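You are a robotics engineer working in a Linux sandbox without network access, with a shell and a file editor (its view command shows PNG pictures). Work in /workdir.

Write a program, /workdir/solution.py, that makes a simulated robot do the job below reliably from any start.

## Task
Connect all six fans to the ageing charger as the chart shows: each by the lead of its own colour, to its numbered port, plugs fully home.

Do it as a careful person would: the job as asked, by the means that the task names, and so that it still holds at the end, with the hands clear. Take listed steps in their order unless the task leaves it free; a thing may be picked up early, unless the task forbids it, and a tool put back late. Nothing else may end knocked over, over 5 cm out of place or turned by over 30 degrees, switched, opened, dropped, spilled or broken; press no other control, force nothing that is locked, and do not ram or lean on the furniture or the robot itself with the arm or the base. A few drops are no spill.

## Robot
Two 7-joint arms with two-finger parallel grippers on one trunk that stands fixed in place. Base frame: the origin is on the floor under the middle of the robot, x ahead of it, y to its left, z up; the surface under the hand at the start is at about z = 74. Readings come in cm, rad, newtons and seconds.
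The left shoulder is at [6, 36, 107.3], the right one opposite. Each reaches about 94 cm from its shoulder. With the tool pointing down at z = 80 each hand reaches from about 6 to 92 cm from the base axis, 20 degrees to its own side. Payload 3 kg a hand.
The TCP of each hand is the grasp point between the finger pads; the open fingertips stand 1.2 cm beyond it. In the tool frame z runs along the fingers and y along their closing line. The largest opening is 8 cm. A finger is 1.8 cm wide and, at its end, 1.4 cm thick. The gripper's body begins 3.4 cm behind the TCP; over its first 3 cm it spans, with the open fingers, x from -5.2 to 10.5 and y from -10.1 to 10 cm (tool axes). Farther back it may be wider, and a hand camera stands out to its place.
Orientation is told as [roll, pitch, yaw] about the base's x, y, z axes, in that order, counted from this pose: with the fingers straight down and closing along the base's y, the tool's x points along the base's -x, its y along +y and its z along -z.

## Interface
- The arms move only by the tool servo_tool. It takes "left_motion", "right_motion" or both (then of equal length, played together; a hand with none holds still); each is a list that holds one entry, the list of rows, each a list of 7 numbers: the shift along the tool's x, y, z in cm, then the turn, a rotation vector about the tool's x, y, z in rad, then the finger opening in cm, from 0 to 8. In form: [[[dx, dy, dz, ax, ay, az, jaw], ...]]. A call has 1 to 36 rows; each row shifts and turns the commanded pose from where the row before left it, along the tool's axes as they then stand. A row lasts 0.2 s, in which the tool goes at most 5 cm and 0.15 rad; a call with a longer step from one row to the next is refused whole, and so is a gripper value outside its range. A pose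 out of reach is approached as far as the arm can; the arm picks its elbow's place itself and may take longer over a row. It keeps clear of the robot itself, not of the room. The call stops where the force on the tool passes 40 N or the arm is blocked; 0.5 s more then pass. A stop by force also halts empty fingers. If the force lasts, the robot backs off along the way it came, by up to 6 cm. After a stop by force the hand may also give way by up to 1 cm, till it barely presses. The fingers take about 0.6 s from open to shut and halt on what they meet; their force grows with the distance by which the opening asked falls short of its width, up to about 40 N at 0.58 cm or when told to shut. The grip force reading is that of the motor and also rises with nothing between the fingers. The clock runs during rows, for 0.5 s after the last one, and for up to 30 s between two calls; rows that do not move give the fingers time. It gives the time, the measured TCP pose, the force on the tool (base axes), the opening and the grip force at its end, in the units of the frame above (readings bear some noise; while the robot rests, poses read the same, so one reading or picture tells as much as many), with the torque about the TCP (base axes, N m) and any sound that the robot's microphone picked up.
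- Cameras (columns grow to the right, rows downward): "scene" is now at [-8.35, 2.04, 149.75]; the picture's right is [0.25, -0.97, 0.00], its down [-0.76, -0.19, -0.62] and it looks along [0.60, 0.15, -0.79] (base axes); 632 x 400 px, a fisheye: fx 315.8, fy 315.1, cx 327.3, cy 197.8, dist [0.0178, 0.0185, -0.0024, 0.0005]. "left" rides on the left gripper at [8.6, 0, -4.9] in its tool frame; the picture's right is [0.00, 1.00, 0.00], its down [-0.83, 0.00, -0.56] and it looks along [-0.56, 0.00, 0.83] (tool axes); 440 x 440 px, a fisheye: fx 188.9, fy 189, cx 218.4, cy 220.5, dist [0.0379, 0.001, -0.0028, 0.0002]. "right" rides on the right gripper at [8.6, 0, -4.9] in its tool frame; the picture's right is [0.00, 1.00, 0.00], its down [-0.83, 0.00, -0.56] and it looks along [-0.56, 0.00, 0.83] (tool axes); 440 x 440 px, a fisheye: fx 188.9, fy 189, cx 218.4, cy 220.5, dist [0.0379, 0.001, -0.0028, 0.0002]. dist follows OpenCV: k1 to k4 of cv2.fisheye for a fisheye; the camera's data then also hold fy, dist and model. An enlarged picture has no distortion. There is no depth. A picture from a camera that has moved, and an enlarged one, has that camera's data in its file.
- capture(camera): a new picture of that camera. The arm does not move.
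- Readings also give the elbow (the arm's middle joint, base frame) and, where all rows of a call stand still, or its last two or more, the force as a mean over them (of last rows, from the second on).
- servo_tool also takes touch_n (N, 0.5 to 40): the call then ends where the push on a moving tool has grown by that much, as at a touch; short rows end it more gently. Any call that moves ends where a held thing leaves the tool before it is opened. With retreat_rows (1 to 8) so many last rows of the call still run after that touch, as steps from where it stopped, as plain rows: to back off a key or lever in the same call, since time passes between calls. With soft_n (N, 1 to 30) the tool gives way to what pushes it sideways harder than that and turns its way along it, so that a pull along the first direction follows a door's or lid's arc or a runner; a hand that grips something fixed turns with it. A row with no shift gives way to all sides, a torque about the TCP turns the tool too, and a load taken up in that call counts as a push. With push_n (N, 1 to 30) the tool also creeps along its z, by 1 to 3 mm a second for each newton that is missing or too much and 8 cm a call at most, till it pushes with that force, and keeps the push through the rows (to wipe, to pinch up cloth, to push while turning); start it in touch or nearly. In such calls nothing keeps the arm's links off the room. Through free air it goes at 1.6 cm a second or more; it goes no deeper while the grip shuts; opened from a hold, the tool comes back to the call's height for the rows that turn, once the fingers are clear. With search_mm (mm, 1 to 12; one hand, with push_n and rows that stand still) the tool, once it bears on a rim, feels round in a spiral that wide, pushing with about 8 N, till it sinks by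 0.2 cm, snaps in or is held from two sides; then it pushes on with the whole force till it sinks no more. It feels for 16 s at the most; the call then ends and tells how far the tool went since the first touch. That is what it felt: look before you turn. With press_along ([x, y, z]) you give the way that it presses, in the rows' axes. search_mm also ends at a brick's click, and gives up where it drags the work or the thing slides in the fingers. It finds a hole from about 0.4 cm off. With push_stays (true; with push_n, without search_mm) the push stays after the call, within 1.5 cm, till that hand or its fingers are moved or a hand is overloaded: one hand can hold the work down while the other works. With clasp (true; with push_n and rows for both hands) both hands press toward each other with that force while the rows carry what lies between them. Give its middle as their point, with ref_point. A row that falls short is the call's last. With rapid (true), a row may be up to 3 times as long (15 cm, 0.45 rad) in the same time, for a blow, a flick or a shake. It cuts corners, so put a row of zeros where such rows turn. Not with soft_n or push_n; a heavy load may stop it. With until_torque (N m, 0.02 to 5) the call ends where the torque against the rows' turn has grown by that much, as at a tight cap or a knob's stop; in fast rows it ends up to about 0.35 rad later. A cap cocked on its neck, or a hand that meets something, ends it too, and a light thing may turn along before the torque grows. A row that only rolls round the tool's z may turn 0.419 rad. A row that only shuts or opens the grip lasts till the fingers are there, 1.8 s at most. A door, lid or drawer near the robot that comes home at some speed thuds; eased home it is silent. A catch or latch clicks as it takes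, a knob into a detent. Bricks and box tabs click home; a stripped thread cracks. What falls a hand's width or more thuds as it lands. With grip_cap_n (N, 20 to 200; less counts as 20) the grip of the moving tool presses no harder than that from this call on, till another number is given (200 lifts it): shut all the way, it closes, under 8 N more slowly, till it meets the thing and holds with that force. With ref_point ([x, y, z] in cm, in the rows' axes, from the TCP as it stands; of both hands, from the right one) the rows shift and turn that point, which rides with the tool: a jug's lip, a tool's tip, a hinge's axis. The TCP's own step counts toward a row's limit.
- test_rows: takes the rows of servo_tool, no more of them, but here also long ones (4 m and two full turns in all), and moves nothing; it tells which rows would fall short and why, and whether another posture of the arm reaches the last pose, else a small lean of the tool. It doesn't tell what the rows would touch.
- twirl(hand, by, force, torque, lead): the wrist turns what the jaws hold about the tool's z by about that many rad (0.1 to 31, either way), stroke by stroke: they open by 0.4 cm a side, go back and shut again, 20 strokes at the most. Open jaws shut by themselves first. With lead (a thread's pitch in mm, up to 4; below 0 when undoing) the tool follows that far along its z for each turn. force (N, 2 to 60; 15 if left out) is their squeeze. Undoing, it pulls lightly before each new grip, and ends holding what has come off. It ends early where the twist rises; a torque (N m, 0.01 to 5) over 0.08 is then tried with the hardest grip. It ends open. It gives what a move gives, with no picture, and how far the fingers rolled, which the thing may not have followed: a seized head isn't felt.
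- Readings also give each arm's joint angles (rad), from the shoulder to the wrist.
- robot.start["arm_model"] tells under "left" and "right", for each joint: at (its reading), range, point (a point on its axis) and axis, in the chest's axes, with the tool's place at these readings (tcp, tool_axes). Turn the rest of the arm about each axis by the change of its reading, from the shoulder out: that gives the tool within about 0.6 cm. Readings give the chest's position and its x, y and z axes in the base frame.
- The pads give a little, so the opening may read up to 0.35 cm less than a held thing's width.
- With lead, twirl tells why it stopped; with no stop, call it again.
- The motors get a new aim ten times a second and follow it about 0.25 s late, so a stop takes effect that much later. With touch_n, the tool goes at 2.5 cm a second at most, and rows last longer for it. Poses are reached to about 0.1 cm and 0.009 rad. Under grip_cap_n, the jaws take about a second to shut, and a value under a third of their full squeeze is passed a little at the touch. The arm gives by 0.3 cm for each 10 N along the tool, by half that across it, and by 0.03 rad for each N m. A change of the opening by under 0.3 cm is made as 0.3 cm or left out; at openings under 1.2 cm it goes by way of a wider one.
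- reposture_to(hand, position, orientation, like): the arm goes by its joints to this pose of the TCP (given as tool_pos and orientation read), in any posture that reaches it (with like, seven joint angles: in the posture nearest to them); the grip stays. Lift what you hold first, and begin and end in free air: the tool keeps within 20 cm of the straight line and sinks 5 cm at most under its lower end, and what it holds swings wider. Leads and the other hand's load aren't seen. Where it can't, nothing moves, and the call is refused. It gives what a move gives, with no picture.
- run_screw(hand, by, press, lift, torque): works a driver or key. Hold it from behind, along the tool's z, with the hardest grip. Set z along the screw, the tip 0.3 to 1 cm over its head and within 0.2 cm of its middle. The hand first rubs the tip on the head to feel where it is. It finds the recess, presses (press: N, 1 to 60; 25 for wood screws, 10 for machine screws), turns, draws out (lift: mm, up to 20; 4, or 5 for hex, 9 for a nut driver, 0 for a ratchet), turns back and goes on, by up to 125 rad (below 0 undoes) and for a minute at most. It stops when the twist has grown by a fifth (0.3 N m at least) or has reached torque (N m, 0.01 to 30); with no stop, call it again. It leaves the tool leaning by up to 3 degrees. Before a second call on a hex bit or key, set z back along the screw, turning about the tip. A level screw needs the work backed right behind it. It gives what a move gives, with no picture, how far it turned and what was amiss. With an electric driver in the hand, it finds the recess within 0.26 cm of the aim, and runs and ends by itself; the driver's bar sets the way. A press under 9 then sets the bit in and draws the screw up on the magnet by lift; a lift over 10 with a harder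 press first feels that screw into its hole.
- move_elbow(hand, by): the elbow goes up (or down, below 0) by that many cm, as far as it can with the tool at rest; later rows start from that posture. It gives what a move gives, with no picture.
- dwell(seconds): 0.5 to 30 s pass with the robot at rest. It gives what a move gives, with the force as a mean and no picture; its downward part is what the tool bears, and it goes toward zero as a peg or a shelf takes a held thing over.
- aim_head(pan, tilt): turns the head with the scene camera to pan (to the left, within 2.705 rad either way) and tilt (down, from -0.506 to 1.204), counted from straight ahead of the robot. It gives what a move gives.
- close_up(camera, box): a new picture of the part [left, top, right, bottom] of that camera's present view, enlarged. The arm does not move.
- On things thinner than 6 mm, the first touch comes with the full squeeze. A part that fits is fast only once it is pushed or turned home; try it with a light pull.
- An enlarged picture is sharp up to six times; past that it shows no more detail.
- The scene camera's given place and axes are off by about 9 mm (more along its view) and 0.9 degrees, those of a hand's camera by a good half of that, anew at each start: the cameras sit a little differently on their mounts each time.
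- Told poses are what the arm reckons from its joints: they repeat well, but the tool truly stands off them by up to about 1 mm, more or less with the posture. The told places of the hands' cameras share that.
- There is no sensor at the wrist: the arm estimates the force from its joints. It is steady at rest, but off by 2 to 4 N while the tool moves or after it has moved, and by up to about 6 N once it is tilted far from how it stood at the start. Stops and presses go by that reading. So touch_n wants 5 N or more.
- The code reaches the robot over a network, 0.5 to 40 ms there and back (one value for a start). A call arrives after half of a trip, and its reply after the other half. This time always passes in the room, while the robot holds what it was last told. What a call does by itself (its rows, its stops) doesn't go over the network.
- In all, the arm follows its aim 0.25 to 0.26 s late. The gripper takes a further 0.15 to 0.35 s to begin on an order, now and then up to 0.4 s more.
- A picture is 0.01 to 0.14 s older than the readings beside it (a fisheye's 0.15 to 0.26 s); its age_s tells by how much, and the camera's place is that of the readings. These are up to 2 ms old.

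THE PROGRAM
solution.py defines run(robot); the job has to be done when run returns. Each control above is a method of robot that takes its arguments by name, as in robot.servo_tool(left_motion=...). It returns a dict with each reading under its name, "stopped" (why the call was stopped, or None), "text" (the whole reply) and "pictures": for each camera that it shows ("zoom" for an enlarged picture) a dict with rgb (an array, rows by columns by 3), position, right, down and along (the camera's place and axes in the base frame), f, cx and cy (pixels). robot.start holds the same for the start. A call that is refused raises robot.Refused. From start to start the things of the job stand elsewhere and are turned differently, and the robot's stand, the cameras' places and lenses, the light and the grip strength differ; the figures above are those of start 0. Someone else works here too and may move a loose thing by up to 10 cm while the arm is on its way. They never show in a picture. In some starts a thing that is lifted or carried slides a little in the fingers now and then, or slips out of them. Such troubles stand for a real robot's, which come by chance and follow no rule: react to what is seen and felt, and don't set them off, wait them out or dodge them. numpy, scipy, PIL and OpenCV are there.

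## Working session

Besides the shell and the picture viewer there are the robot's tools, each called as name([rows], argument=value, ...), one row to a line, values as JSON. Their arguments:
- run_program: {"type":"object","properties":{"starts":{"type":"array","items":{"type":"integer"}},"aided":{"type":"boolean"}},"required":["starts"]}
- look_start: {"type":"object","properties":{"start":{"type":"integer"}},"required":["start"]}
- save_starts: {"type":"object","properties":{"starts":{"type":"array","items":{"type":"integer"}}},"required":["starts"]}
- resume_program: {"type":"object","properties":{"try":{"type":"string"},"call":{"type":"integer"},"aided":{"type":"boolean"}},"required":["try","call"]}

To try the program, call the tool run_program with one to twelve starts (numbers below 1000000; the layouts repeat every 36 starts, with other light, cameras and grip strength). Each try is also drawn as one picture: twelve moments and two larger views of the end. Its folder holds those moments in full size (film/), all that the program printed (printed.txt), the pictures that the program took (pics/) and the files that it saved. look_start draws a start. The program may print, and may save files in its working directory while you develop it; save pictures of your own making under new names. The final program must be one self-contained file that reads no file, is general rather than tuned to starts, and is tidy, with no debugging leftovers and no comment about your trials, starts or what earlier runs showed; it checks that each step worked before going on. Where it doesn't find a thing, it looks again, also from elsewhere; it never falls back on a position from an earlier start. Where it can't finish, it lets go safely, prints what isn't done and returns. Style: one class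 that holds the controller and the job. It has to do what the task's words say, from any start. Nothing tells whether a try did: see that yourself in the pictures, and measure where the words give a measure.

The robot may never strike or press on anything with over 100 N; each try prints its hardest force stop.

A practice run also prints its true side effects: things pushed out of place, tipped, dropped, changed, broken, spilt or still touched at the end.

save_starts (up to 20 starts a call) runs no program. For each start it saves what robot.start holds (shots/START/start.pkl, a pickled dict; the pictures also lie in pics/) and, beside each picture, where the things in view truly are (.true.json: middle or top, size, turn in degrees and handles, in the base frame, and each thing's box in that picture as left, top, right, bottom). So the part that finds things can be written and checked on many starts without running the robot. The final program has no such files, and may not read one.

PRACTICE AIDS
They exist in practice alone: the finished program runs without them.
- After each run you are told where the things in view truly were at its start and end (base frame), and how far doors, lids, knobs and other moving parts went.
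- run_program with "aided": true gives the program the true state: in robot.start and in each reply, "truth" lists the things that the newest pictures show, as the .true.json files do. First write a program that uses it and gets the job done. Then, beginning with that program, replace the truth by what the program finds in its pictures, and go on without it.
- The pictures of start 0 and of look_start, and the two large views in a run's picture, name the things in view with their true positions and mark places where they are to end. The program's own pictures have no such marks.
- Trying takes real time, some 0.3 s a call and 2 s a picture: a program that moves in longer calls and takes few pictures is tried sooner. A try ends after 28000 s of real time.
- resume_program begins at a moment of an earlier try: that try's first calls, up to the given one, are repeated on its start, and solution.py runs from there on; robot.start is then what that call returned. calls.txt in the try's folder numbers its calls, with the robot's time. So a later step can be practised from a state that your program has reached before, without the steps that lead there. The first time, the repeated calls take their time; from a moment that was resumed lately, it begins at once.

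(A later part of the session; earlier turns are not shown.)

```bash
cd /workdir && cat build.sh devtail.py t3.py mkres.py brief.py && wc -l src/*.py && cat src/00_head.py src/10_arms.py src/20_survey.py
```

```text
#!/bin/bash
# build.sh [tail]  -> job.py (always) and solution.py (job.py + dev tail + tail)
cd /workdir; cat src/*.py > job.py; cat job.py devtail.py > devjob.py; cat devjob.py $1 > solution.py


import pickle, time, zlib, base64, copy
np.set_printoptions(precision=3, suppress=True, linewidth=200)


class Dev(ChargerJob):
    def __init__(self, robot):
        super().__init__(robot)
        self.calls = 0
        self.begin(robot)

    def begin(self, robot):
        self.robot, self.state = robot, robot.start
        self.log, self.snaps, self.tag = [], {}, ""
        self.out = open("notes.txt", "w")

    @classmethod
    def resumed(cls, robot, blob):
        job = cls.__new__(cls)
        job.__dict__.update(pickle.loads(zlib.decompress(base64.b64decode(blob))))
        job.begin(robot)
        return job

    def snap(self):
        data = {k: v for k, v in self.__dict__.items() if k not in ("robot", "note", "out", "log", "snaps", "state")}
        data["lens"] = {h: dict(l, rgb=np.zeros_like(l["rgb"])) for h, l in self.lens.items()}
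        self.snaps[self.calls] = base64.b64encode(zlib.compress(pickle.dumps(data))).decode()

    def call(self, control, **arguments):
        self.calls += 1
        stopped = super().call(control, **arguments)
        if self.state.get("heard") and "snap" not in str(self.state["heard"]):
            self.note("heard", self.state["heard"])
        if stopped:
            self.note("stopped", stopped[:18], "LIMIT" if "limit" in stopped else "touch" if "as much" in stopped else stopped[18:150], arguments.get("touch_n"))
        return stopped

    def note(self, *items):
        if items[0] == "keep":
            return self.log[-1].update(items[1])
        if items[0] == "=====":
            self.tag = " ".join(items[1])
            self.snap()
        self.out.write(" ".join(map(str, [f"{self.state['t']:.0f} #{self.calls}", *[round(float(i), 3) if isinstance(i, (float, np.floating)) else i for i in items]])) + '\n')
        self.out.flush()

    def as_view(self, camera, picture):
        view = super().as_view(camera, picture)
        self.calls += 1
        self.log.append(dict(view, tag=self.tag, bench=self.bench, t=self.state["t"], call=self.calls, width=self.state.get(camera + "_grip_width")))
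        return view

    def dump(self):
        data = {k: v for k, v in self.__dict__.items() if k not in ("robot", "note", "out")}
        pickle.dump(data, open("log.pkl", "wb"))


def run(robot):
    job = Dev(robot)
    t0 = time.time()
    try:
        job.tag = "survey"
        if job.survey():
            job.work()
        job.park(job.active)
        job.tag = "end"
        job.close_up("scene", job.box(job.bench, [-30, 5], [-36, 36], [0]), job.capture("scene"))
        print("seated", len(job.seated), "attempts", sum(job.attempts.values()), "real", round(time.time() - t0))
    finally:
        job.dump()
# mkres.py run call tail : build a resume program
import sys,pickle,subprocess,glob
run,call,tail=sys.argv[1],int(sys.argv[2]),sys.argv[3]
d=pickle.load(open(f'runs/{run}/log.pkl','rb'))
print(sorted(d['snaps']))
open('tmp/tail.py','w').write(f'\nBLOB = "{d["snaps"][call]}"\n'+open(tail).read())
subprocess.run(['./build.sh','tmp/tail.py'])
# brief.py run : one line per attempt
import sys,re,glob
for run in sys.argv[1:]:
    if '_' not in run: run=sorted(glob.glob(f'runs/*_start{run}'))[-1][5:]
    print('##',run); cur=[]
    def num(t): return [float(x) for x in re.findall(r"-?\d+\.\d*(?:e-?\d+)?",t)]
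    def f(t,idx,d=2):
        v=num(t); return ' '.join(f"{v[i]:.{d}f}" for i in idx if i<len(v))
    for l in open(f'runs/{run}/notes.txt'):
        w=l.split()
        if len(w)<3 or not w[1].startswith('#'): continue
        k=w[2]; rest=' '.join(w[3:]).replace('np.float64','').replace('np.','')
        if k=='=====':
            if cur: print(' '.join(cur))
            cur=[w[1],re.sub(r"[(),']",'',rest).replace('narrow','N').replace('wide','W')]
        elif k=='inspect': cur.append(f"{w[5][0].upper()} s{f(rest,[0])} @{f(rest,[1,2,3],1)} rpy {f(rest,[4,5,6],1)}")
        elif k=='grip': cur.append(f"| g {f(rest,[0,1,2],1)}{'' if 'True' in rest else ' INDIRECT'}"+(f" skew{f(rest,[6],1)}" if len(num(rest))>6 and abs(num(rest)[6])>.1 else ''))
        elif k=='entry': cur+=[] if rest=='None' else [f"entry {f(rest,[0,1],1)}"]
        elif k=='down': cur+=[f"down {f(rest,[3,4,5])}"] if max(abs(x) for x in num(rest)[3:])>0.12 else []
        elif k=='took': cur.append(f"w{f(rest,[0])}")
        elif k=='held': cur.append(f"| h s{f(rest,[0])} {f(rest,[2,4])} rp {f(rest,[5,6])}")
        elif k=='mouth': cur+=['NOMOUTH'] if rest=='None' else []
        elif k=='push': cur.append(f"| p {f(rest,[2])} "+('ok' if 'snap' in rest else 'FAIL'))
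        elif k=='lay': cur.append(f"| lay {f(rest,[0,1,3],1)}")
        elif k=='seat':
            v=num(rest)
            if v[0]<0.6 or abs(v[1])>0.08 or max(abs(v[5]),abs(v[6]))>0.07: cur.append(f"\n     {w[1]} seat {w[3][2:-2]} {w[4][1]} s{f(rest,[0,1,2,3,5,6])}")
        elif k in('calibrate','fans'): pass
        else: cur.append(f"[{w[1]} {k} {rest[:70]}]".replace('stopped stopped in','stop'))
    print(' '.join(cur))
   75 src/00_head.py
  161 src/10_arms.py
  187 src/20_survey.py
  149 src/30_find.py
  114 src/40_fit.py
  177 src/50_grasp.py
  129 src/60_insert.py
   94 src/70_job.py
 1086 total
"""Connects six fans to the ageing charger, as the chart behind it shows.

Lengths are in cm. Poses are 4 x 4 matrices with x ahead, y to the left and z up:
the bench's origin lies on the table under the middle of the charger's face, a hand's at its
TCP, a port's in its mouth and a plug's in the middle of its body, with x toward the metal.
"""
import collections
import functools
import itertools

import cv2
import numpy as np
from scipy import ndimage
from scipy.optimize import least_squares, linear_sum_assignment
from scipy.spatial.transform import Rotation

HANDS = ("left", "right")
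SIDE = {"left": 1, "right": -1}
TOOL_AXES = np.diag([-1.0, 1.0, -1.0])
TABLE_Z = 74.0
FINGER_TIP, FINGER_WIDTH, FINGER_THICKNESS, PAD_TOP = 1.2, 1.8, 1.5, 0.6
ENDS = ("wide", "narrow")
PLUG_SIZE = {"wide": (2.6, 1.6, 0.8), "narrow": (2.35, 1.2, 0.65)}
ROUNDING = 0.15
METAL = {"wide": 0.9, "narrow": 0.65}
LEAD_COLOURS = {"blue": (0.8, 1.3, 1.85), "yellow": (2.4, 2.0, 0.58), "green": (0.8, 1.55, 1.1),
                "purple": (1.38, 1.02, 1.7), "white": (2.5, 2.35, 2.2), "pink": (2.2, 1.33, 1.5)}
COLOURS = tuple(LEAD_COLOURS)
BARE, ITSELF, UNSEEN = -1, -2, -3
PORT_SIZE = {"wide": (1.33, 0.58), "narrow": (0.96, 0.38)}
CHARGER_PORTS = [(0.0, y, 4.0) for y in (7.5, 4.5, 1.5, -1.5, -4.5, -7.5)]
FAN_PORTS = [(0.0, y, 5.0) for y in (28.5, 21.5, 14.5, -14.5, -21.5, -28.5)]
CHART_X = 15.0
DIGITS = ("15982 99993 24994 02995 02996 01898 01899 01799", "49960 99794 98395 22594 02980 18920 49854 69999",
          "49961 99695 33496 00993 11497 79199 59799 17994", "18981 29991 39891 58593 86593 98896 66798 00295",
          "99992 89662 79651 69796 23198 79289 59798 16884", "48861 88694 98152 99772 79797 79298 59698 17994")
HEAD_VIEWS = ((0.0, 0.8), (0.3, 0.75), (-0.3, 0.75), (0.0, 0.55), (0.0, 1.0))
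CHARGER_VIEWS = ((23, -0.2, 0.7), (18, 0.4, 0.65), (15, -0.2, 1.0), (18, -0.9, 0.65), (27, -0.3, 0.8), (21, 0.1, 0.55), (30, 0, 0.7))
RACK_VIEWS = ((17, 0, 0.6), (20, -0.3, 0.6), (14, 0.2, 0.7))
WRIST_REACH = 70.5
SAFE_HEIGHT, CARRY_HEIGHT = 10.5, 8.0
STILL = 4
CELL = 0.12
LOW_TIP, HIGH_TIP = 0.12, 0.42
REAR_HOLD = -1.8
ATTEMPTS = 8


def pose(x=0.0, y=0.0, z=0.0, roll=0.0, pitch=0.0, yaw=0.0):
    matrix = np.eye(4)
    matrix[:3, :3] = Rotation.from_euler("xyz", [roll, pitch, yaw]).as_matrix()
    matrix[:3, 3] = x, y, z
    return matrix


def angles(matrix):
    return Rotation.from_matrix(matrix[:3, :3]).as_euler("xyz")


def placed(matrix, points):
    return np.asarray(points, float) @ matrix[:3, :3].T + matrix[:3, 3]


def inverse(matrix):
    return np.linalg.inv(matrix)


def lifted(matrix, height):
    """The pose, raised to at least that height over the table."""
    return pose(z=max(0, TABLE_Z + height - matrix[2, 3])) @ matrix


def grid(*axes):
    return np.stack(np.meshgrid(*axes, indexing="ij"), -1)


class ChargerJob:
    def __init__(self, robot):
        self.robot = robot
        self.state = robot.start
        self.aim = {hand: self.hand_pose(hand) for hand in HANDS}
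        self.jaw = {hand: 8.0 for hand in HANDS}
        self.sounds = ""
        self.shoulders = {hand: np.add(robot.start["chest position"], robot.start["arm_model"][hand]["point"][0]) for hand in HANDS}
        self.lens = {hand: robot.start["pictures"][hand] for hand in HANDS}
        self.mount = {hand: inverse(self.aim[hand]) @ self.told_pose(self.lens[hand]) for hand in HANDS}
        self.mount_error = {camera: np.eye(4) for camera in HANDS + ("scene",)}
        self.balance = {camera: np.ones(3, np.float32) for camera in self.mount_error}
        self.bench = None
        self.benches = {}
        self.ports = {}
        self.plugs = {}
        self.seated = set()
        self.barred = collections.defaultdict(set)
        self.attempts = collections.Counter()
        self.chart = {}
        self.active = None

    # ---------------------------------------------------------------- arms

    def call(self, control, **arguments):
        self.state = getattr(self.robot, control)(**arguments)
        self.sounds += f" {self.state.get('heard') or ''}"
        return self.state["stopped"]

    def hand_pose(self, hand):
        return pose(*self.state[hand + "_tool_pos"], *self.state[hand + "_orientation"])

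    def force(self, hand):
        return np.array(self.state[hand + "_ft_force"])

    def rows(self, hand, targets, step, turn):
        here, rows = self.aim[hand].copy(), []
        for target in targets:
            shift = target[:3, 3] - here[:3, 3]
            spin = Rotation.from_matrix(here[:3, :3].T @ target[:3, :3]).as_rotvec()
            count = int(max(1, np.ceil(np.linalg.norm(shift) / step), np.ceil(np.linalg.norm(spin) / turn)))
            axes = here[:3, :3]
            for _ in range(count):
                rows.append([*(TOOL_AXES @ axes.T @ shift / count), *(TOOL_AXES @ spin / count), self.jaw[hand]])
                axes = axes @ Rotation.from_rotvec(spin / count).as_matrix()
            here = target
        return [[float(value) for value in row] for row in rows]

    def move(self, hand, *targets, jaw=None, step=4.8, turn=0.145, settle=0, pressing=False, **options):
        """Moves through the poses; returns why it was stopped, or None."""
        if jaw is not None:
            self.jaw[hand] = float(np.clip(jaw, 0, 8))
        rows = self.rows(hand, targets, step, turn) + [[0.0] * 6 + [self.jaw[hand]]] * settle
        for first in range(0, len(rows), 36):
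            stopped = self.call("servo_tool", **{hand + "_motion": [rows[first:first + 36]]}, **options)
            if stopped:
                self.aim[hand] = self.hand_pose(hand)
                return stopped
        if targets:
            self.aim[hand] = targets[-1]
        off = inverse(self.aim[hand]) @ self.hand_pose(hand)
        if not pressing and (np.linalg.norm(off[:3, 3]) > 0.5 or np.linalg.norm(angles(off)) > 0.04):
            self.note("fell short", hand, off[:3, 3], angles(off), self.state["text"][:300])
            self.aim[hand] = self.hand_pose(hand)
            return "fell short"
        return None

    def overreach(self, hand, target):
        """By how much the wrist would have to go beyond its easy reach for this pose."""
        x, y, z = placed(inverse(target), self.shoulders[hand]) - [0, 0, 20.7]
        return np.hypot(np.hypot(x, y) - 8.8, z) - WRIST_REACH

    def within_reach(self, hand, target):
        """The pose, drawn toward the arm's own side of the trunk as far as its reach asks."""
        while self.overreach(hand, target) > 0 and target[0, 3] > 30:
            target = pose(-0.4, 0.2 * SIDE[hand]) @ target
        return target

    def set_jaw(self, hand, opening):
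        self.move(hand, jaw=opening, settle=1, pressing=True)
        return self.state[hand + "_grip_width"]

    def raised(self, hand, height):
        return lifted(self.aim[hand], height)

    def park(self, hand):
        self.move(hand, self.raised(hand, 17), pose(44, 47 * SIDE[hand], TABLE_Z + 26))
        if self.active == hand:
            self.active = None

    def use(self, hand):
        if self.active not in (None, hand):
            self.park(self.active)
        self.active = hand
        self.bench = self.benches.get(hand, self.bench)

    # ---------------------------------------------------------------- cameras

    @staticmethod
    def told_pose(picture):
        matrix = np.eye(4)
        axes = np.array([picture["right"], picture["down"], picture["along"]], float).T
        matrix[:3, :3] = Rotation.from_matrix(axes).as_matrix()
        matrix[:3, 3] = picture["position"]
        return matrix

    def as_view(self, camera, picture):
        view = dict(picture, camera=camera, told=self.told_pose(picture))
        view["pose"] = view["told"] @ self.mount_error[camera]
        if camera in HANDS:
            view["hand"] = view["told"] @ inverse(self.mount[camera])
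        return view

    def capture(self, camera):
        return self.as_view(camera, self.robot.capture(camera=camera)["pictures"][camera])

    def close_up(self, camera, points, whole=None):
        """An enlarged view of the part of the room that holds these points."""
        if whole is None:
            whole = dict(self.lens[camera], pose=self.hand_pose(camera) @ self.mount[camera] @ self.mount_error[camera])
        pixels = self.project(whole, np.reshape(points, (-1, 3)))
        size = np.array(whole["rgb"].shape[1::-1])
        low = np.clip(np.floor(pixels.min(0)), 0, size - 24)
        high = np.clip(np.ceil(pixels.max(0)), low + 23, size - 1)
        reply = self.robot.close_up(camera=camera, box=[int(value) for value in (*low, *high)])
        return self.as_view(camera, reply["pictures"]["zoom"])

    @staticmethod
    def project(view, points):
        local = (np.asarray(points, float) - view["pose"][:3, 3]) @ view["pose"][:3, :3]
        if view.get("model") == "fisheye":
            across = np.maximum(np.linalg.norm(local[..., :2], axis=-1), 1e-9)
            angle = np.arctan2(across, local[..., 2])
            scale = angle * np.polyval([*view["dist"][::-1], 1], angle ** 2) / across
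        else:
            scale = 1 / np.maximum(local[..., 2], 1e-3)
        return local[..., :2] * scale[..., None] * [view["f"], view.get("fy", view["f"])] + [view["cx"], view["cy"]]

    @staticmethod
    def on_plane(view, pixels, point, normal):
        """Where the rays through these pixels of an enlarged view meet a plane."""
        pixels = np.asarray(pixels, float)
        local = np.concatenate([(pixels - [view["cx"], view["cy"]]) / view["f"], np.ones_like(pixels[..., :1])], -1)
        rays, origin = local @ view["pose"][:3, :3].T, view["pose"][:3, 3]
        return origin + rays * (((point - origin) @ normal) / (rays @ normal))[..., None]

    @staticmethod
    def sample(image, pixels, outside=0.0):
        pixels = np.asarray(pixels, np.float32)
        flat = pixels.reshape(-1, pixels.shape[-2], 2)
        values = cv2.remap(image, flat[..., 0], flat[..., 1], cv2.INTER_LINEAR, borderValue=(outside,) * 3)
        return values.reshape(pixels.shape[:-1] + image.shape[2:])

    def seen_at(self, view, points, image=None, outside=0.0):
        image = view["rgb"].astype(np.float32) if image is None else image
        return self.sample(image, self.project(view, points), outside)

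    @staticmethod
    def box(frame, xs, ys, zs):
        return placed(frame, grid(xs, ys, zs).reshape(-1, 3))

    # ---------------------------------------------------------------- the bench

    def find_racks(self, view):
        """The bench's rough pose, from the two wooden racks either side of the charger."""
        xs, ys, cell = np.arange(25, 115, 0.5), np.arange(-70, 70, 0.5), 0.5
        rgb = self.seen_at(view, grid(xs, ys, [TABLE_Z + 3.0])[:, :, 0]) + 4
        red, green, blue = np.moveaxis(rgb, -1, 0)
        wood = ((blue < 0.52 * red) & (green < 0.8 * red) & (green > 0.5 * red)).astype(np.float32)
        offsets = grid(np.arange(-25, 25.1, cell), np.arange(-45, 45.1, cell), [0.0])[:, :, 0]
        best = (0.15, None)
        for yaw in np.radians(np.arange(-24, 25, 2)):
            ahead, aside, _ = np.moveaxis(np.abs(placed(pose(x=-4.5) @ pose(yaw=-yaw), offsets)), -1, 0)
            racks = (ahead < 7.5) & (aside > 10.5) & (aside < 32.5)
            around = (ahead < 12) & (aside < 37) & ~racks
            template = (racks / racks.sum() - around / around.sum()).astype(np.float32)
            score = cv2.filter2D(wood, -1, template, borderType=cv2.BORDER_CONSTANT)
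            i, j = np.unravel_index(score.argmax(), score.shape)
            if score[i, j] > best[0]:
                best = (score[i, j], pose(xs[i], ys[j], TABLE_Z, yaw=yaw))
        return best[1]

    @staticmethod
    def dark_marks(bright, size, share):
        """Label picture and boxes (left, top, width, height, area) of the marks darker than their ground."""
        ground = cv2.morphologyEx(cv2.GaussianBlur(bright, (0, 0), 1), cv2.MORPH_CLOSE, np.ones((size, size)))
        _, labels, boxes, _ = cv2.connectedComponentsWithStats((bright < share * ground).astype(np.uint8))
        return labels, boxes

    @staticmethod
    def match_colours(samples):
        """Names six samples of colour after the leads, each name once."""
        def tints(colours):
            logs = np.log(np.array(colours, float) + 0.05)
            logs -= logs.mean(0)
            logs -= logs.mean(1, keepdims=True)
            return logs / np.linalg.norm(logs)

        gaps = np.linalg.norm(tints(samples)[:, None] - tints(list(LEAD_COLOURS.values())), axis=2)
        return [COLOURS[index] for index in linear_sum_assignment(gaps ** 2)[1]]

    def read_chart(self, view):
        """The port number for each colour: each ruled line of the chart joins a swatch to a digit."""
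        cell = 0.06
        points = placed(self.bench @ pose(x=CHART_X), grid([0.0], np.arange(26, -26, -cell), np.arange(36, 4, -cell))[0])
        rgb = np.ascontiguousarray(self.seen_at(view, points).transpose(1, 0, 2))
        labels, boxes = self.dark_marks(rgb.mean(2), 31, 0.7)
        lines = sorted((box for box in boxes if 7 < box[2] * cell < 14 and box[3] * cell < 0.9), key=lambda box: box[1])
        swatches, glyphs = [], []
        for left, top, width, height, _ in lines:
            row, column = top + height // 2, int(left - 1.31 * width)
            digits = [(index, box) for index, box in enumerate(boxes) if 0.1 < (box[0] - left - width) / width < 0.5
                      and abs(box[1] + box[3] / 2 - row) * cell < 0.9 and 1.5 < box[3] * cell < 3.5]
            if len(digits) == 1 and column > 10:
                index, (x, y, w, h, _) = digits[0]
                glyphs.append(cv2.resize((labels[y:y + h, x:x + w] == index).astype(np.float32), (5, 8), interpolation=cv2.INTER_AREA).ravel())
                swatches.append(np.median(rgb[row - 8:row + 8, column - 10:column + 10], (0, 1)))
        if len(glyphs) != len(COLOURS):
            return None
        patterns = [[int(level) for level in digit.replace(" ", "")] for digit in DIGITS]
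        likeness = np.corrcoef(glyphs, patterns)[:6, 6:]
        rows, numbers = linear_sum_assignment(-likeness)
        if likeness[rows, numbers].min() < 0.5:
            return None
        return dict(zip(self.match_colours(swatches), (int(number) + 1 for number in numbers)))

    def find_bench(self):
        """Finds the racks and reads the chart with the head's camera."""
        for pan, tilt in HEAD_VIEWS:
            self.call("aim_head", pan=pan, tilt=tilt)
            view = self.capture("scene")
            self.bench = self.find_racks(view)
            if self.bench is not None:
                self.chart = self.read_chart(self.close_up("scene", self.box(self.bench, [CHART_X], [-24, 24], [6, 34]), view))
                if self.chart:
                    return True
        return False

    def viewpoint(self, hand, point, distance, bearing, elevation, slant=0.6):
        """A pose of the hand whose camera looks at a point, slant radians ahead of the fingers' way."""
        ray = pose(*point, yaw=angles(self.bench)[2] + bearing) @ pose(pitch=elevation)
        eye = ray @ pose(x=-distance, pitch=slant - np.pi / 2)
        return self.within_reach(hand, eye @ pose(*-(self.mount[hand] @ self.mount_error[hand])[:3, 3]))

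    def brightness_at(self, view, points):
        return self.seen_at(view, points, view["rgb"].max(2).astype(np.float32), np.nan)

    def find_port_row(self, view):
        """Where six solid dark slots stand in an even row on the charger's face, from left to right."""
        cell = 0.04
        points = placed(self.bench, grid([0.0], np.arange(16, -16, -cell), np.arange(-2, 10, cell))[0])
        _, boxes = self.dark_marks(np.nan_to_num(self.brightness_at(view, points)), 35, 0.5)
        slots = np.array([(top + height / 2, left + width / 2) for left, top, width, height, area in boxes
                          if 0.9 < height * cell < 1.9 and 0.35 < width * cell < 0.95 and area > 0.7 * width * height])
        best = (0.3, [])
        for first, last in itertools.permutations(slots, 2):
            if 11 < (last[0] - first[0]) * cell < 20:
                gaps = np.linalg.norm(np.linspace(first, last, 6)[:, None] - slots, axis=2) * cell
                if gaps.min(1).max() < best[0]:
                    best = (gaps.min(1).max(), points[tuple(slots[gaps.argmin(1)].astype(int).T)])
        return best[1]

    def find_port(self, view, middle, kind, reach):
        """Looks on the bench's face for a port's dark mouth, within reach (sideways, upward) of a point."""
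        cell, rim = 0.01, 8
        frame = pose(*middle, yaw=angles(self.bench)[2])
        half = np.round(np.array(PORT_SIZE[kind]) / 2 / cell).astype(int)
        span = np.round(np.array(reach) / cell).astype(int)
        ys, zs = (np.arange(-count, count + 1) * cell for count in half + span + rim)
        bright = self.brightness_at(view, placed(frame, grid([0.0], ys, zs)[0]))
        if not np.isfinite(bright).all():
            return None
        beyond = (np.abs(grid(*(np.arange(-count, count + 1) for count in half + rim))) - half).max(-1)
        ring, lining = beyond > 0, (beyond <= 0) & (beyond > -rim)
        template = (ring / ring.sum() - lining / lining.sum()).astype(np.float32)
        score = cv2.matchTemplate(np.log(cv2.GaussianBlur(bright, (0, 0), 1.5) + 20), template, cv2.TM_CCORR)
        shift = np.array(np.unravel_index(score.argmax(), score.shape)) - span
        if score.max() < 0.15 or (np.abs(shift) >= span).any():
            return None
        return placed(frame, [0, *(shift * cell)])

    def adjust(self, hand, sightings):
        """Fits the bench's pose and the camera's seat on the hand to (view, ports, pixels) sightings."""
        def unpack(values):
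            return self.bench @ pose(*values[:3], yaw=values[3]), pose(*values[4:10]), values[10:].reshape(-1, 3)

        def misses(values):
            bench, error, drifts = unpack(values)
            seen = [(self.project(dict(view, pose=view["told"] @ error), placed(bench, ports) + drift) - pixels).ravel() / 0.25
                    for (view, ports, pixels), drift in zip(sightings, drifts)]
            return np.concatenate([values[4:7] / 0.6, values[7:10] / 0.01, [(bench[2, 3] - TABLE_Z) / 0.03], drifts.ravel() / 0.05, *seen])

        fit = least_squares(misses, np.zeros(10 + 3 * len(sightings)), loss="soft_l1", f_scale=2, x_scale="jac")
        self.bench, self.mount_error[hand], _ = unpack(fit.x)
        return np.median(np.abs(fit.fun))

    def sight_ports(self, hand, ports, kind, sightings, *stand):
        """Looks at some ports from one place and, if it sees them, refines the fit; returns the view."""
        ports = np.array(ports)
        self.move(hand, self.viewpoint(hand, placed(self.bench, ports.mean(0)), *stand), jaw=8, settle=STILL)
        margin = 2.0 if sightings else 4.5
        view = self.close_up(hand, placed(self.bench, ports[:, None] + grid([0], [-margin, margin], [-margin, margin]).reshape(-1, 3)))
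        guesses = self.find_port_row(view) if kind == "wide" else placed(self.bench, ports)
        found = [self.find_port(view, guess, kind, (0.5, 0.3)) for guess in guesses]
        seen = [index for index, point in enumerate(found) if point is not None]
        if len(seen) < 0.6 * len(ports):
            return None
        sightings.append((view, ports[seen], self.project(view, [found[index] for index in seen])))
        miss = self.adjust(hand, sightings)
        self.note("calibrate", hand, len(seen), miss, self.bench[:3, 3], angles(self.bench)[2], self.mount_error[hand][:3, 3], angles(self.mount_error[hand]))
        return view if miss < 3 else None

    def calibrate(self, hand):
        """Places the bench and the hand's camera by the ports; returns the colours of the fans on that side."""
        side, sightings = SIDE[hand], []
        self.use(hand)
        for distance, bearing, elevation in CHARGER_VIEWS:
            if len(sightings) < 4:
                self.sight_ports(hand, CHARGER_PORTS, "wide", sightings, distance, bearing * side, elevation)
        if len(sightings) < 3:
            return None
        ports = [port for port in FAN_PORTS if port[1] * side > 0]
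        for distance, bearing, elevation in RACK_VIEWS:
            view = self.sight_ports(hand, ports, "narrow", sightings, distance, bearing * side, elevation)
            if view is not None:
                self.benches[hand] = self.bench
                self.read_table(view)
                tops = [self.box(self.bench @ pose(*port), [0.8, 1.3, 1.8, 2.3], [-0.6, 0, 0.6], [2.1]) for port in ports]
                return list(np.median(self.seen_at(view, np.array(tops)), 1) * self.balance[hand])
        return None

    def survey(self):
        """Finds the port that each plug belongs in."""
        for hand in HANDS:
            self.park(hand)
        if not self.find_bench():
            return False
        fans = []
        for hand in HANDS:
            fans += self.calibrate(hand) or []
        if len(fans) < len(FAN_PORTS):
            return False
        for colour, port in zip(self.match_colours(fans), FAN_PORTS):
            self.ports[colour, "narrow"] = pose(*port)
            self.ports[colour, "wide"] = pose(*CHARGER_PORTS[self.chart[colour] - 1])
        self.note("fans", self.match_colours(fans), np.round(fans), self.chart)
        return True
```

```bash
cd /workdir && cat src/30_find.py src/40_fit.py
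```

```text
    # ---------------------------------------------------------------- loose plugs

    def tints(self, view):
        """Each pixel's brightness, and its colour as a departure from the table's grey."""
        rgb = cv2.GaussianBlur(view["rgb"].astype(np.float32), (0, 0), 0.7) * self.balance[view["camera"]]
        bright = rgb.mean(2)
        return bright, (rgb - bright[..., None]) / (bright[..., None] + 6)

    @staticmethod
    def hue_match(tint, lit, colour):
        way = np.array(LEAD_COLOURS[colour]) / np.mean(LEAD_COLOURS[colour]) - 1
        along = tint @ way / np.linalg.norm(way)
        across = np.sqrt(np.maximum((tint ** 2).sum(-1) - along ** 2, 0))
        share = along * lit / np.linalg.norm(way) / np.mean(LEAD_COLOURS[colour])
        return (np.clip((along - 1.5 * across - 0.06) / 0.1, 0, 1) * np.clip((share - 0.2) / 0.4, 0, 1)).astype(np.float32)

    def read_table(self, view):
        """Adds to a view of the table the masks of each lead's colour and of all that is not bare table."""
        rows, columns = view["rgb"].shape[:2]
        spots = self.on_plane(view, grid(np.arange(4, rows, 8), np.arange(4, columns, 8))[..., ::-1], self.bench[:3, 3], self.bench[:3, 2])
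        ahead = placed(inverse(self.bench), spots)[..., 0]
        bare = (ahead > -33) & (ahead < -0.5)
        coarse = cv2.blur(view["rgb"].astype(np.float32), (4, 4))[4::8, 4::8]
        grey = np.median(coarse[bare] if bare.any() else coarse.reshape(-1, 3), 0) + 1
        self.balance[view["camera"]] = grey.mean() / grey
        bright, tint = self.tints(view)
        table = ndimage.percentile_filter(np.where(bare, coarse.mean(2), grey.mean()), 40, size=25)
        lit = bright / (cv2.resize(table, (columns, rows)) + 1)
        strength = np.linalg.norm(tint, axis=2)
        view["masks"] = {colour: self.hue_match(tint, lit, colour) for colour in COLOURS if colour != "white"}
        view["masks"]["white"] = np.clip((lit - 1.25) / 0.35, 0, 1) * np.clip((0.24 - strength) / 0.08, 0, 1)
        view["clutter"] = np.maximum(np.clip((lit - 1.25) / 0.35, 0, 1), np.clip((strength - 0.12) / 0.1, 0, 1))
        return view

    def cover(self, view, plug, kind, margin, metal=False):
        """The pixels that a plug's body, or its metal, takes up."""
        length, width, height = np.array(PLUG_SIZE[kind]) / 2 + margin
        span = [length - 2 * margin, length + METAL[kind]] if metal else [-length, length]
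        corners = self.project(view, self.box(plug, span, [-width, width], [-height, height]))
        hull = cv2.convexHull(np.clip(corners, -3000, 3000).round().astype(np.int32))
        return cv2.fillConvexPoly(np.zeros(view["rgb"].shape[:2], np.uint8), hull, 1) > 0

    def labels(self, view, plug, key):
        """What each pixel shows: a lead (by its colour's index), the bare table, or the plug at that pose itself."""
        masks = np.array([view["masks"][colour] for colour in COLOURS])
        label = np.where(masks.max(0) > 0.5, masks.argmax(0), BARE)
        label[self.cover(view, plug, key[1], 0.1) & np.isin(label, [BARE, COLOURS.index(key[0])])] = ITSELF
        label[self.cover(view, plug, key[1], 0.1, metal=True) & (label == COLOURS.index("white"))] = ITSELF
        return label

    def loose_mask(self, view, colour):
        """The mask of a lead without its seated plugs; undecided where another lead may hide it."""
        mask = np.maximum(view["masks"][colour], 0.45 * np.max([view["masks"][other] for other in COLOURS], 0))
        for kind in ENDS:
            if (colour, kind) in self.seated:
                mask[self.cover(view, self.home((colour, kind)), kind, 0.4)] = 0
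        return mask

    def top_view(self, views, layer, frame, xs, ys):
        """The mean of a mask of several views, laid out on a plane; below zero where none sees it."""
        points = placed(frame, grid(xs, ys, [0.0])[:, :, 0])
        layers = np.array([self.seen_at(view, points, layer(view), np.nan) for view in views])
        count = np.isfinite(layers).sum(0)
        return np.where(count > 0, np.nansum(layers, 0) / np.maximum(count, 1), -1).astype(np.float32)

    @staticmethod
    def stencil(kind, yaw, cell):
        length, width, _ = PLUG_SIZE[kind]
        span = np.arange(-int(3.2 / cell), int(3.2 / cell) + 1) * cell
        x, y, _ = np.moveaxis(placed(pose(yaw=-yaw), grid(span, span, [0.0])[:, :, 0]), -1, 0)
        beyond = np.maximum(np.abs(x) - length / 2, np.abs(y) - width / 2)
        body = np.clip(0.5 - beyond / cell, 0, 1)
        tail = (x < -length / 2) & (x > -length / 2 - 1.6) & (np.abs(y) < 0.25)
        nose = (x > length / 2 + METAL[kind] + 0.2) & (x < 3.1) & (np.abs(y) < 0.3)
        margin = (1 - body) * (beyond < 0.45) * (np.abs(y) > np.where(x < 0, 0.4, width / 2))
        parts = (0.8, body), (0.2, tail), (-0.8, margin), (-0.2, nose)
        return sum(weight * part / part.sum() for weight, part in parts).astype(np.float32)

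    def spot_plugs(self, views, colour, kinds, xs, ys, height=0.5):
        """The likeliest poses of these ends of a lead, within a patch of the bench's table."""
        cell, frame = xs[1] - xs[0], self.bench @ pose(z=height)
        mask = np.maximum(self.top_view(views, lambda view: self.loose_mask(view, colour), frame, xs, ys), 0)
        mask[xs > -0.4] = 0
        yaws = np.radians(np.arange(-180, 180, 8))
        scores = np.array([[cv2.filter2D(mask, -1, self.stencil(kind, yaw, cell), borderType=cv2.BORDER_CONSTANT)
                            for yaw in yaws] for kind in kinds])
        best, blobs = scores.max(1), []
        while len(blobs) < len(kinds) and best.max() > 0.5:
            i, j = np.unravel_index(best.max(0).argmax(), mask.shape)
            near = np.hypot(*np.moveaxis(grid(xs - xs[i], ys - ys[j]), -1, 0))
            peaks = [np.unravel_index(np.where(near < 0.6, layer, -1).argmax(), mask.shape) for layer in best]
            blobs.append([(best[index, i, j], frame @ pose(xs[i], ys[j], yaw=yaws[scores[index, :, i, j].argmax()]))
                          for index, (i, j) in enumerate(peaks)])
            best[:, near < 1.8] = -1
        if not blobs:
            return {}
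        pairs = zip(*linear_sum_assignment([[-score for score, _ in blob] for blob in blobs]))
        return {(colour, kinds[index]): blobs[blob][index][1] for blob, index in pairs}

    def loose_ends(self, colour):
        return [kind for kind in ENDS if (colour, kind) not in self.seated]

    def hover(self, hand, point):
        """Brings the hand's camera over a point, with the fingers well above the bench."""
        eye = placed(inverse(self.bench), point)
        target = self.bench @ pose(min(eye[0], -5), *eye[1:], pitch=-0.1) @ pose(*-self.mount[hand][:3, 3])
        self.move(hand, self.raised(hand, SAFE_HEIGHT), self.within_reach(hand, target), settle=STILL)

    def look_over(self, hand):
        """Views of the table on the hand's side, from high up."""
        self.use(hand)
        self.hover(hand, placed(self.bench, [-17, 17 * SIDE[hand], 30]))
        return [self.read_table(self.close_up(hand, self.box(self.bench, [-31, -15, 0], np.add(middle, [-15, 0, 15]) * SIDE[hand], [0])))
                for middle in (3, 30)]

    def map_leads(self, views):
        for colour in COLOURS:
            if self.loose_ends(colour):
                self.plugs.update(self.spot_plugs(views, colour, self.loose_ends(colour), np.arange(-32, 0, 0.15), np.arange(-48, 48, 0.15)))

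    def look_at(self, hand, plug, offset, half):
        """A close view of the table round a plug, from an offset along and across it."""
        spot = pose(*plug[:2, 3], TABLE_Z, yaw=angles(plug)[2])
        self.hover(hand, placed(spot, [*offset, 15]))
        return self.read_table(self.close_up(hand, self.box(pose(*placed(spot, [-1.5, 0, 0.5])), [-half, half], [-half, half], [0])))

    def spot_near(self, view, key, half):
        middle = placed(inverse(self.bench), self.plugs[key][:3, 3])
        span = np.arange(-half, half, 0.1 if half < 8 else 0.15)
        found = self.spot_plugs([view], key[0], self.loose_ends(key[0]), middle[0] + span, middle[1] + span)
        self.plugs.update(found)
        return key in found

    def inspect(self, hand, key):
        """Looks at a plug closely from three places; returns the views, or None if it lies elsewhere."""
        expected = self.plugs[key]
        views = [self.look_at(hand, expected, (0, 0), 6)]
        if not self.spot_near(views[0], key, 7.5) or np.linalg.norm((self.plugs[key] - expected)[:2, 3]) > 2.5:
            if not self.spot_near(self.look_at(hand, expected, (-3.5, 0), 12), key, 16):
                del self.plugs[key]
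            return None
        views += [self.look_at(hand, self.plugs[key], (-7, side), 5.5) for side in (7.5, -7.5)]
        self.plugs[key], share = self.fit_lying(views, self.plugs[key], key)
        self.note("inspect", key, hand, share, placed(inverse(self.bench), self.plugs[key][:3, 3]), angles(self.plugs[key]))
        if share < 0.4:
            del self.plugs[key]
            return None
        return views

    # ---------------------------------------------------------------- a plug's exact pose

    @staticmethod
    def shells(kind):
        """Points on the plug's rounded body, on its sleeve, and round the cable that leaves it."""
        half = np.array(PLUG_SIZE[kind]) / 2
        ways = grid(*[np.linspace(0, 1, 4)] * 3).reshape(-1, 3)
        ways = ways[ways.max(1) == 1]
        corner = half - ROUNDING + ROUNDING * ways / np.linalg.norm(ways, axis=1, keepdims=True)
        body = np.concatenate([corner * signs for signs in itertools.product((1, -1), repeat=3)])
        ring = np.array([[0, np.cos(turn), np.sin(turn)] for turn in np.linspace(0, 2 * np.pi, 24, endpoint=False)])
        sleeve, cable = (np.concatenate([ring * radius - [half[0] + back, 0, 0] for back, radius in ends])
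                         for ends in (((0, 0.3), (0.8, 0.24)), ((0.75, 0.27), (3, 0.7))))
        return body, sleeve, cable

    def outline(self, view, plug, kind):
        """Points of the plug, in its own axes, that lie on its outline in a view, and the outline's normals."""
        shells = self.shells(kind)
        pixels = [self.project(view, placed(plug, shell)).astype(np.float32) for shell in shells]
        hulls = [cv2.convexHull(spots, returnPoints=False)[:, 0] for spots in pixels]
        points, normals = [], []
        for part, count in ((0, 80), (1, 24)):
            ring = np.append(hulls[part], hulls[part][0])
            edges = np.diff(pixels[part][ring], axis=0)
            run = np.append(0, np.cumsum(np.linalg.norm(edges, axis=1)))
            for at in np.linspace(0, run[-1], count, endpoint=False):
                point = [np.interp(at, run, axis) for axis in shells[part][ring].T]
                spot = tuple(float(np.interp(at, run, axis)) for axis in pixels[part][ring].T)
                if all(cv2.pointPolygonTest(pixels[other][hulls[other]], spot, True) < -3 for other in range(3) if other != part):
                    edge = edges[np.searchsorted(run, at, "right") - 1]
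                    points.append(point)
                    normals.append(np.array([edge[1], -edge[0]]) / np.linalg.norm(edge))
        return np.array(points), np.array(normals)

    def likeness(self, view, plug, key):
        """How much each pixel looks like the plug that is near this pose; None if nothing there has its colour."""
        colour, kind = key
        bright, tint = self.tints(view)
        pixels = self.project(view, self.box(plug, *(np.linspace(-0.45, 0.45, 7) * size for size in PLUG_SIZE[kind])))[None]
        brights, tints = self.sample(bright, pixels)[0], self.sample(tint, pixels)[0]
        if colour == "white":
            own = (np.linalg.norm(tints, axis=1) < 0.22) & (brights > 0.75 * np.percentile(brights, 85))
        else:
            own = self.hue_match(tints, 3.0, colour) > 0.5
        if own.mean() < 0.15:
            return None
        level, usual = np.median(brights[own]), np.median(tints[own], 0)
        if colour == "white":
            return np.exp(-((tint - usual) ** 2).sum(2) / 0.2 ** 2) * np.clip((bright / level - 0.42) / 0.45, 0, 1)
        strength = np.linalg.norm(usual)
        along = tint @ usual / strength
        across = np.maximum((tint ** 2).sum(2) - along ** 2, 0)
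        return (np.exp(-across / (0.1 + 0.08 * strength) ** 2) * np.clip((along / strength - 0.3) / 0.5, 0, 1)
                * np.clip(bright / level / 0.3, 0, 1)).astype(np.float32)

    def edges(self, view, like, plug, kind, reach, hidden):
        """Pairs points of the plug's outline with the edges that the view shows within reach of them."""
        points, normals = self.outline(view, plug, kind)
        shown = ~hidden(placed(plug, points)) if hidden else np.ones(len(points), bool)
        points, normals = points[shown], normals[shown]
        pixels = self.project(view, placed(plug, points))
        scale = view["f"] / placed(inverse(view["pose"]), plug[:3, 3])[2]
        steps = np.arange(-reach * scale - 3, reach * scale + 3, 0.25)
        lines = pixels[:, None] + normals[:, None] * steps[:, None]
        slope = np.linalg.norm(ndimage.gaussian_filter1d(self.sample(view["rgb"].astype(np.float32), lines), 4, axis=1, order=1), axis=2)
        inside = self.sample(like, lines)
        fall = np.nan_to_num(np.clip(inside[:, :-24] - inside[:, 24:], 0, 1))
        score = slope[:, 12:-12] * np.minimum(fall, 0.5) * np.exp(-(steps[12:-12] / scale / reach) ** 2)
        rows, best = np.arange(len(points)), score.argmax(1)
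        clear = fall[rows, best] > 0.15
        return points[clear], normals[clear] / scale, lines[rows, best + 12][clear], len(points)

    def fit_plug(self, views, likes, plug, kind, trust, hidden=None, reaches=(0.4, 0.3, 0.2, 0.12, 0.08)):
        """Fits the plug's outline to the views; returns its pose and the share of the outline that is borne out."""
        values, share = np.zeros(6), 0.0
        for reach in reaches:
            found = [self.edges(view, like, plug @ pose(*values), kind, reach, hidden) for view, like in zip(views, likes)]

            def gaps(values):
                moved = plug @ pose(*values)
                return np.concatenate([((self.project(view, placed(moved, points)) - pixels) * normals).sum(1)
                                       for view, (points, normals, pixels, _) in zip(views, found)])

            def misses(values):
                scaled = gaps(values) / (reach / 4)
                return np.append(np.sign(scaled) * np.sqrt(np.log1p(scaled ** 2)), values / trust)

            values = least_squares(misses, values, x_scale="jac", ftol=1e-4).x
            share = (np.abs(gaps(values)) < 0.04).sum() / max(1, sum(count for *_, count in found))
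        return plug @ pose(*values), share

    def fit_lying(self, views, rough, key):
        """The pose of a loose plug from several views, starting from where the first one shows it."""
        core = grid(*(np.linspace(-0.45, 0.45, 5) * size for size in PLUG_SIZE[key[1]])).reshape(-1, 3)
        masks = [np.interp(self.loose_mask(view, key[0]), [0, 0.4, 1], [-1.5, 0.8, 1]).astype(np.float32) for view in views]

        def likeliest(guesses):
            points = np.array([placed(guess, core) for guess in guesses])
            score = sum(self.seen_at(view, points, mask).mean(1) for view, mask in zip(views, masks))
            return guesses[(score - 0.4 * np.abs(np.array(guesses)[:, 2, 0])).argmax()]

        guess = rough
        for rises in (np.arange(-0.15, 3.5, 0.25), np.arange(-0.3, 0.31, 0.15)):
            ray = views[0]["pose"][:3, 3] - guess[:3, 3]
            guess = likeliest([pose(*ray / ray[2] * rise) @ guess @ pose(pitch=pitch) for rise in rises for pitch in (0, 0.25, -0.25, 0.5)])
            guess = likeliest([guess @ pose(x, y, yaw=yaw) for x in (0, 0.25, -0.25, 0.5, -0.5, 1, -1) for y in (0, 0.2, -0.2, 0.4, -0.4)
                               for yaw in (0, 0.15, -0.15, 0.3, -0.3)])
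        likes = [self.likeness(view, guess, key) for view in views]
        if any(like is None for like in likes):
            return rough, 0.0
        for view, like in zip(views, likes):
            like[~np.isin(self.labels(view, guess, key), [BARE, ITSELF, COLOURS.index(key[0])])] = np.nan
        return self.fit_plug(views, likes, guess, key[1], np.array([1, 1, 1, 0.2, 0.3, 0.3]))
```

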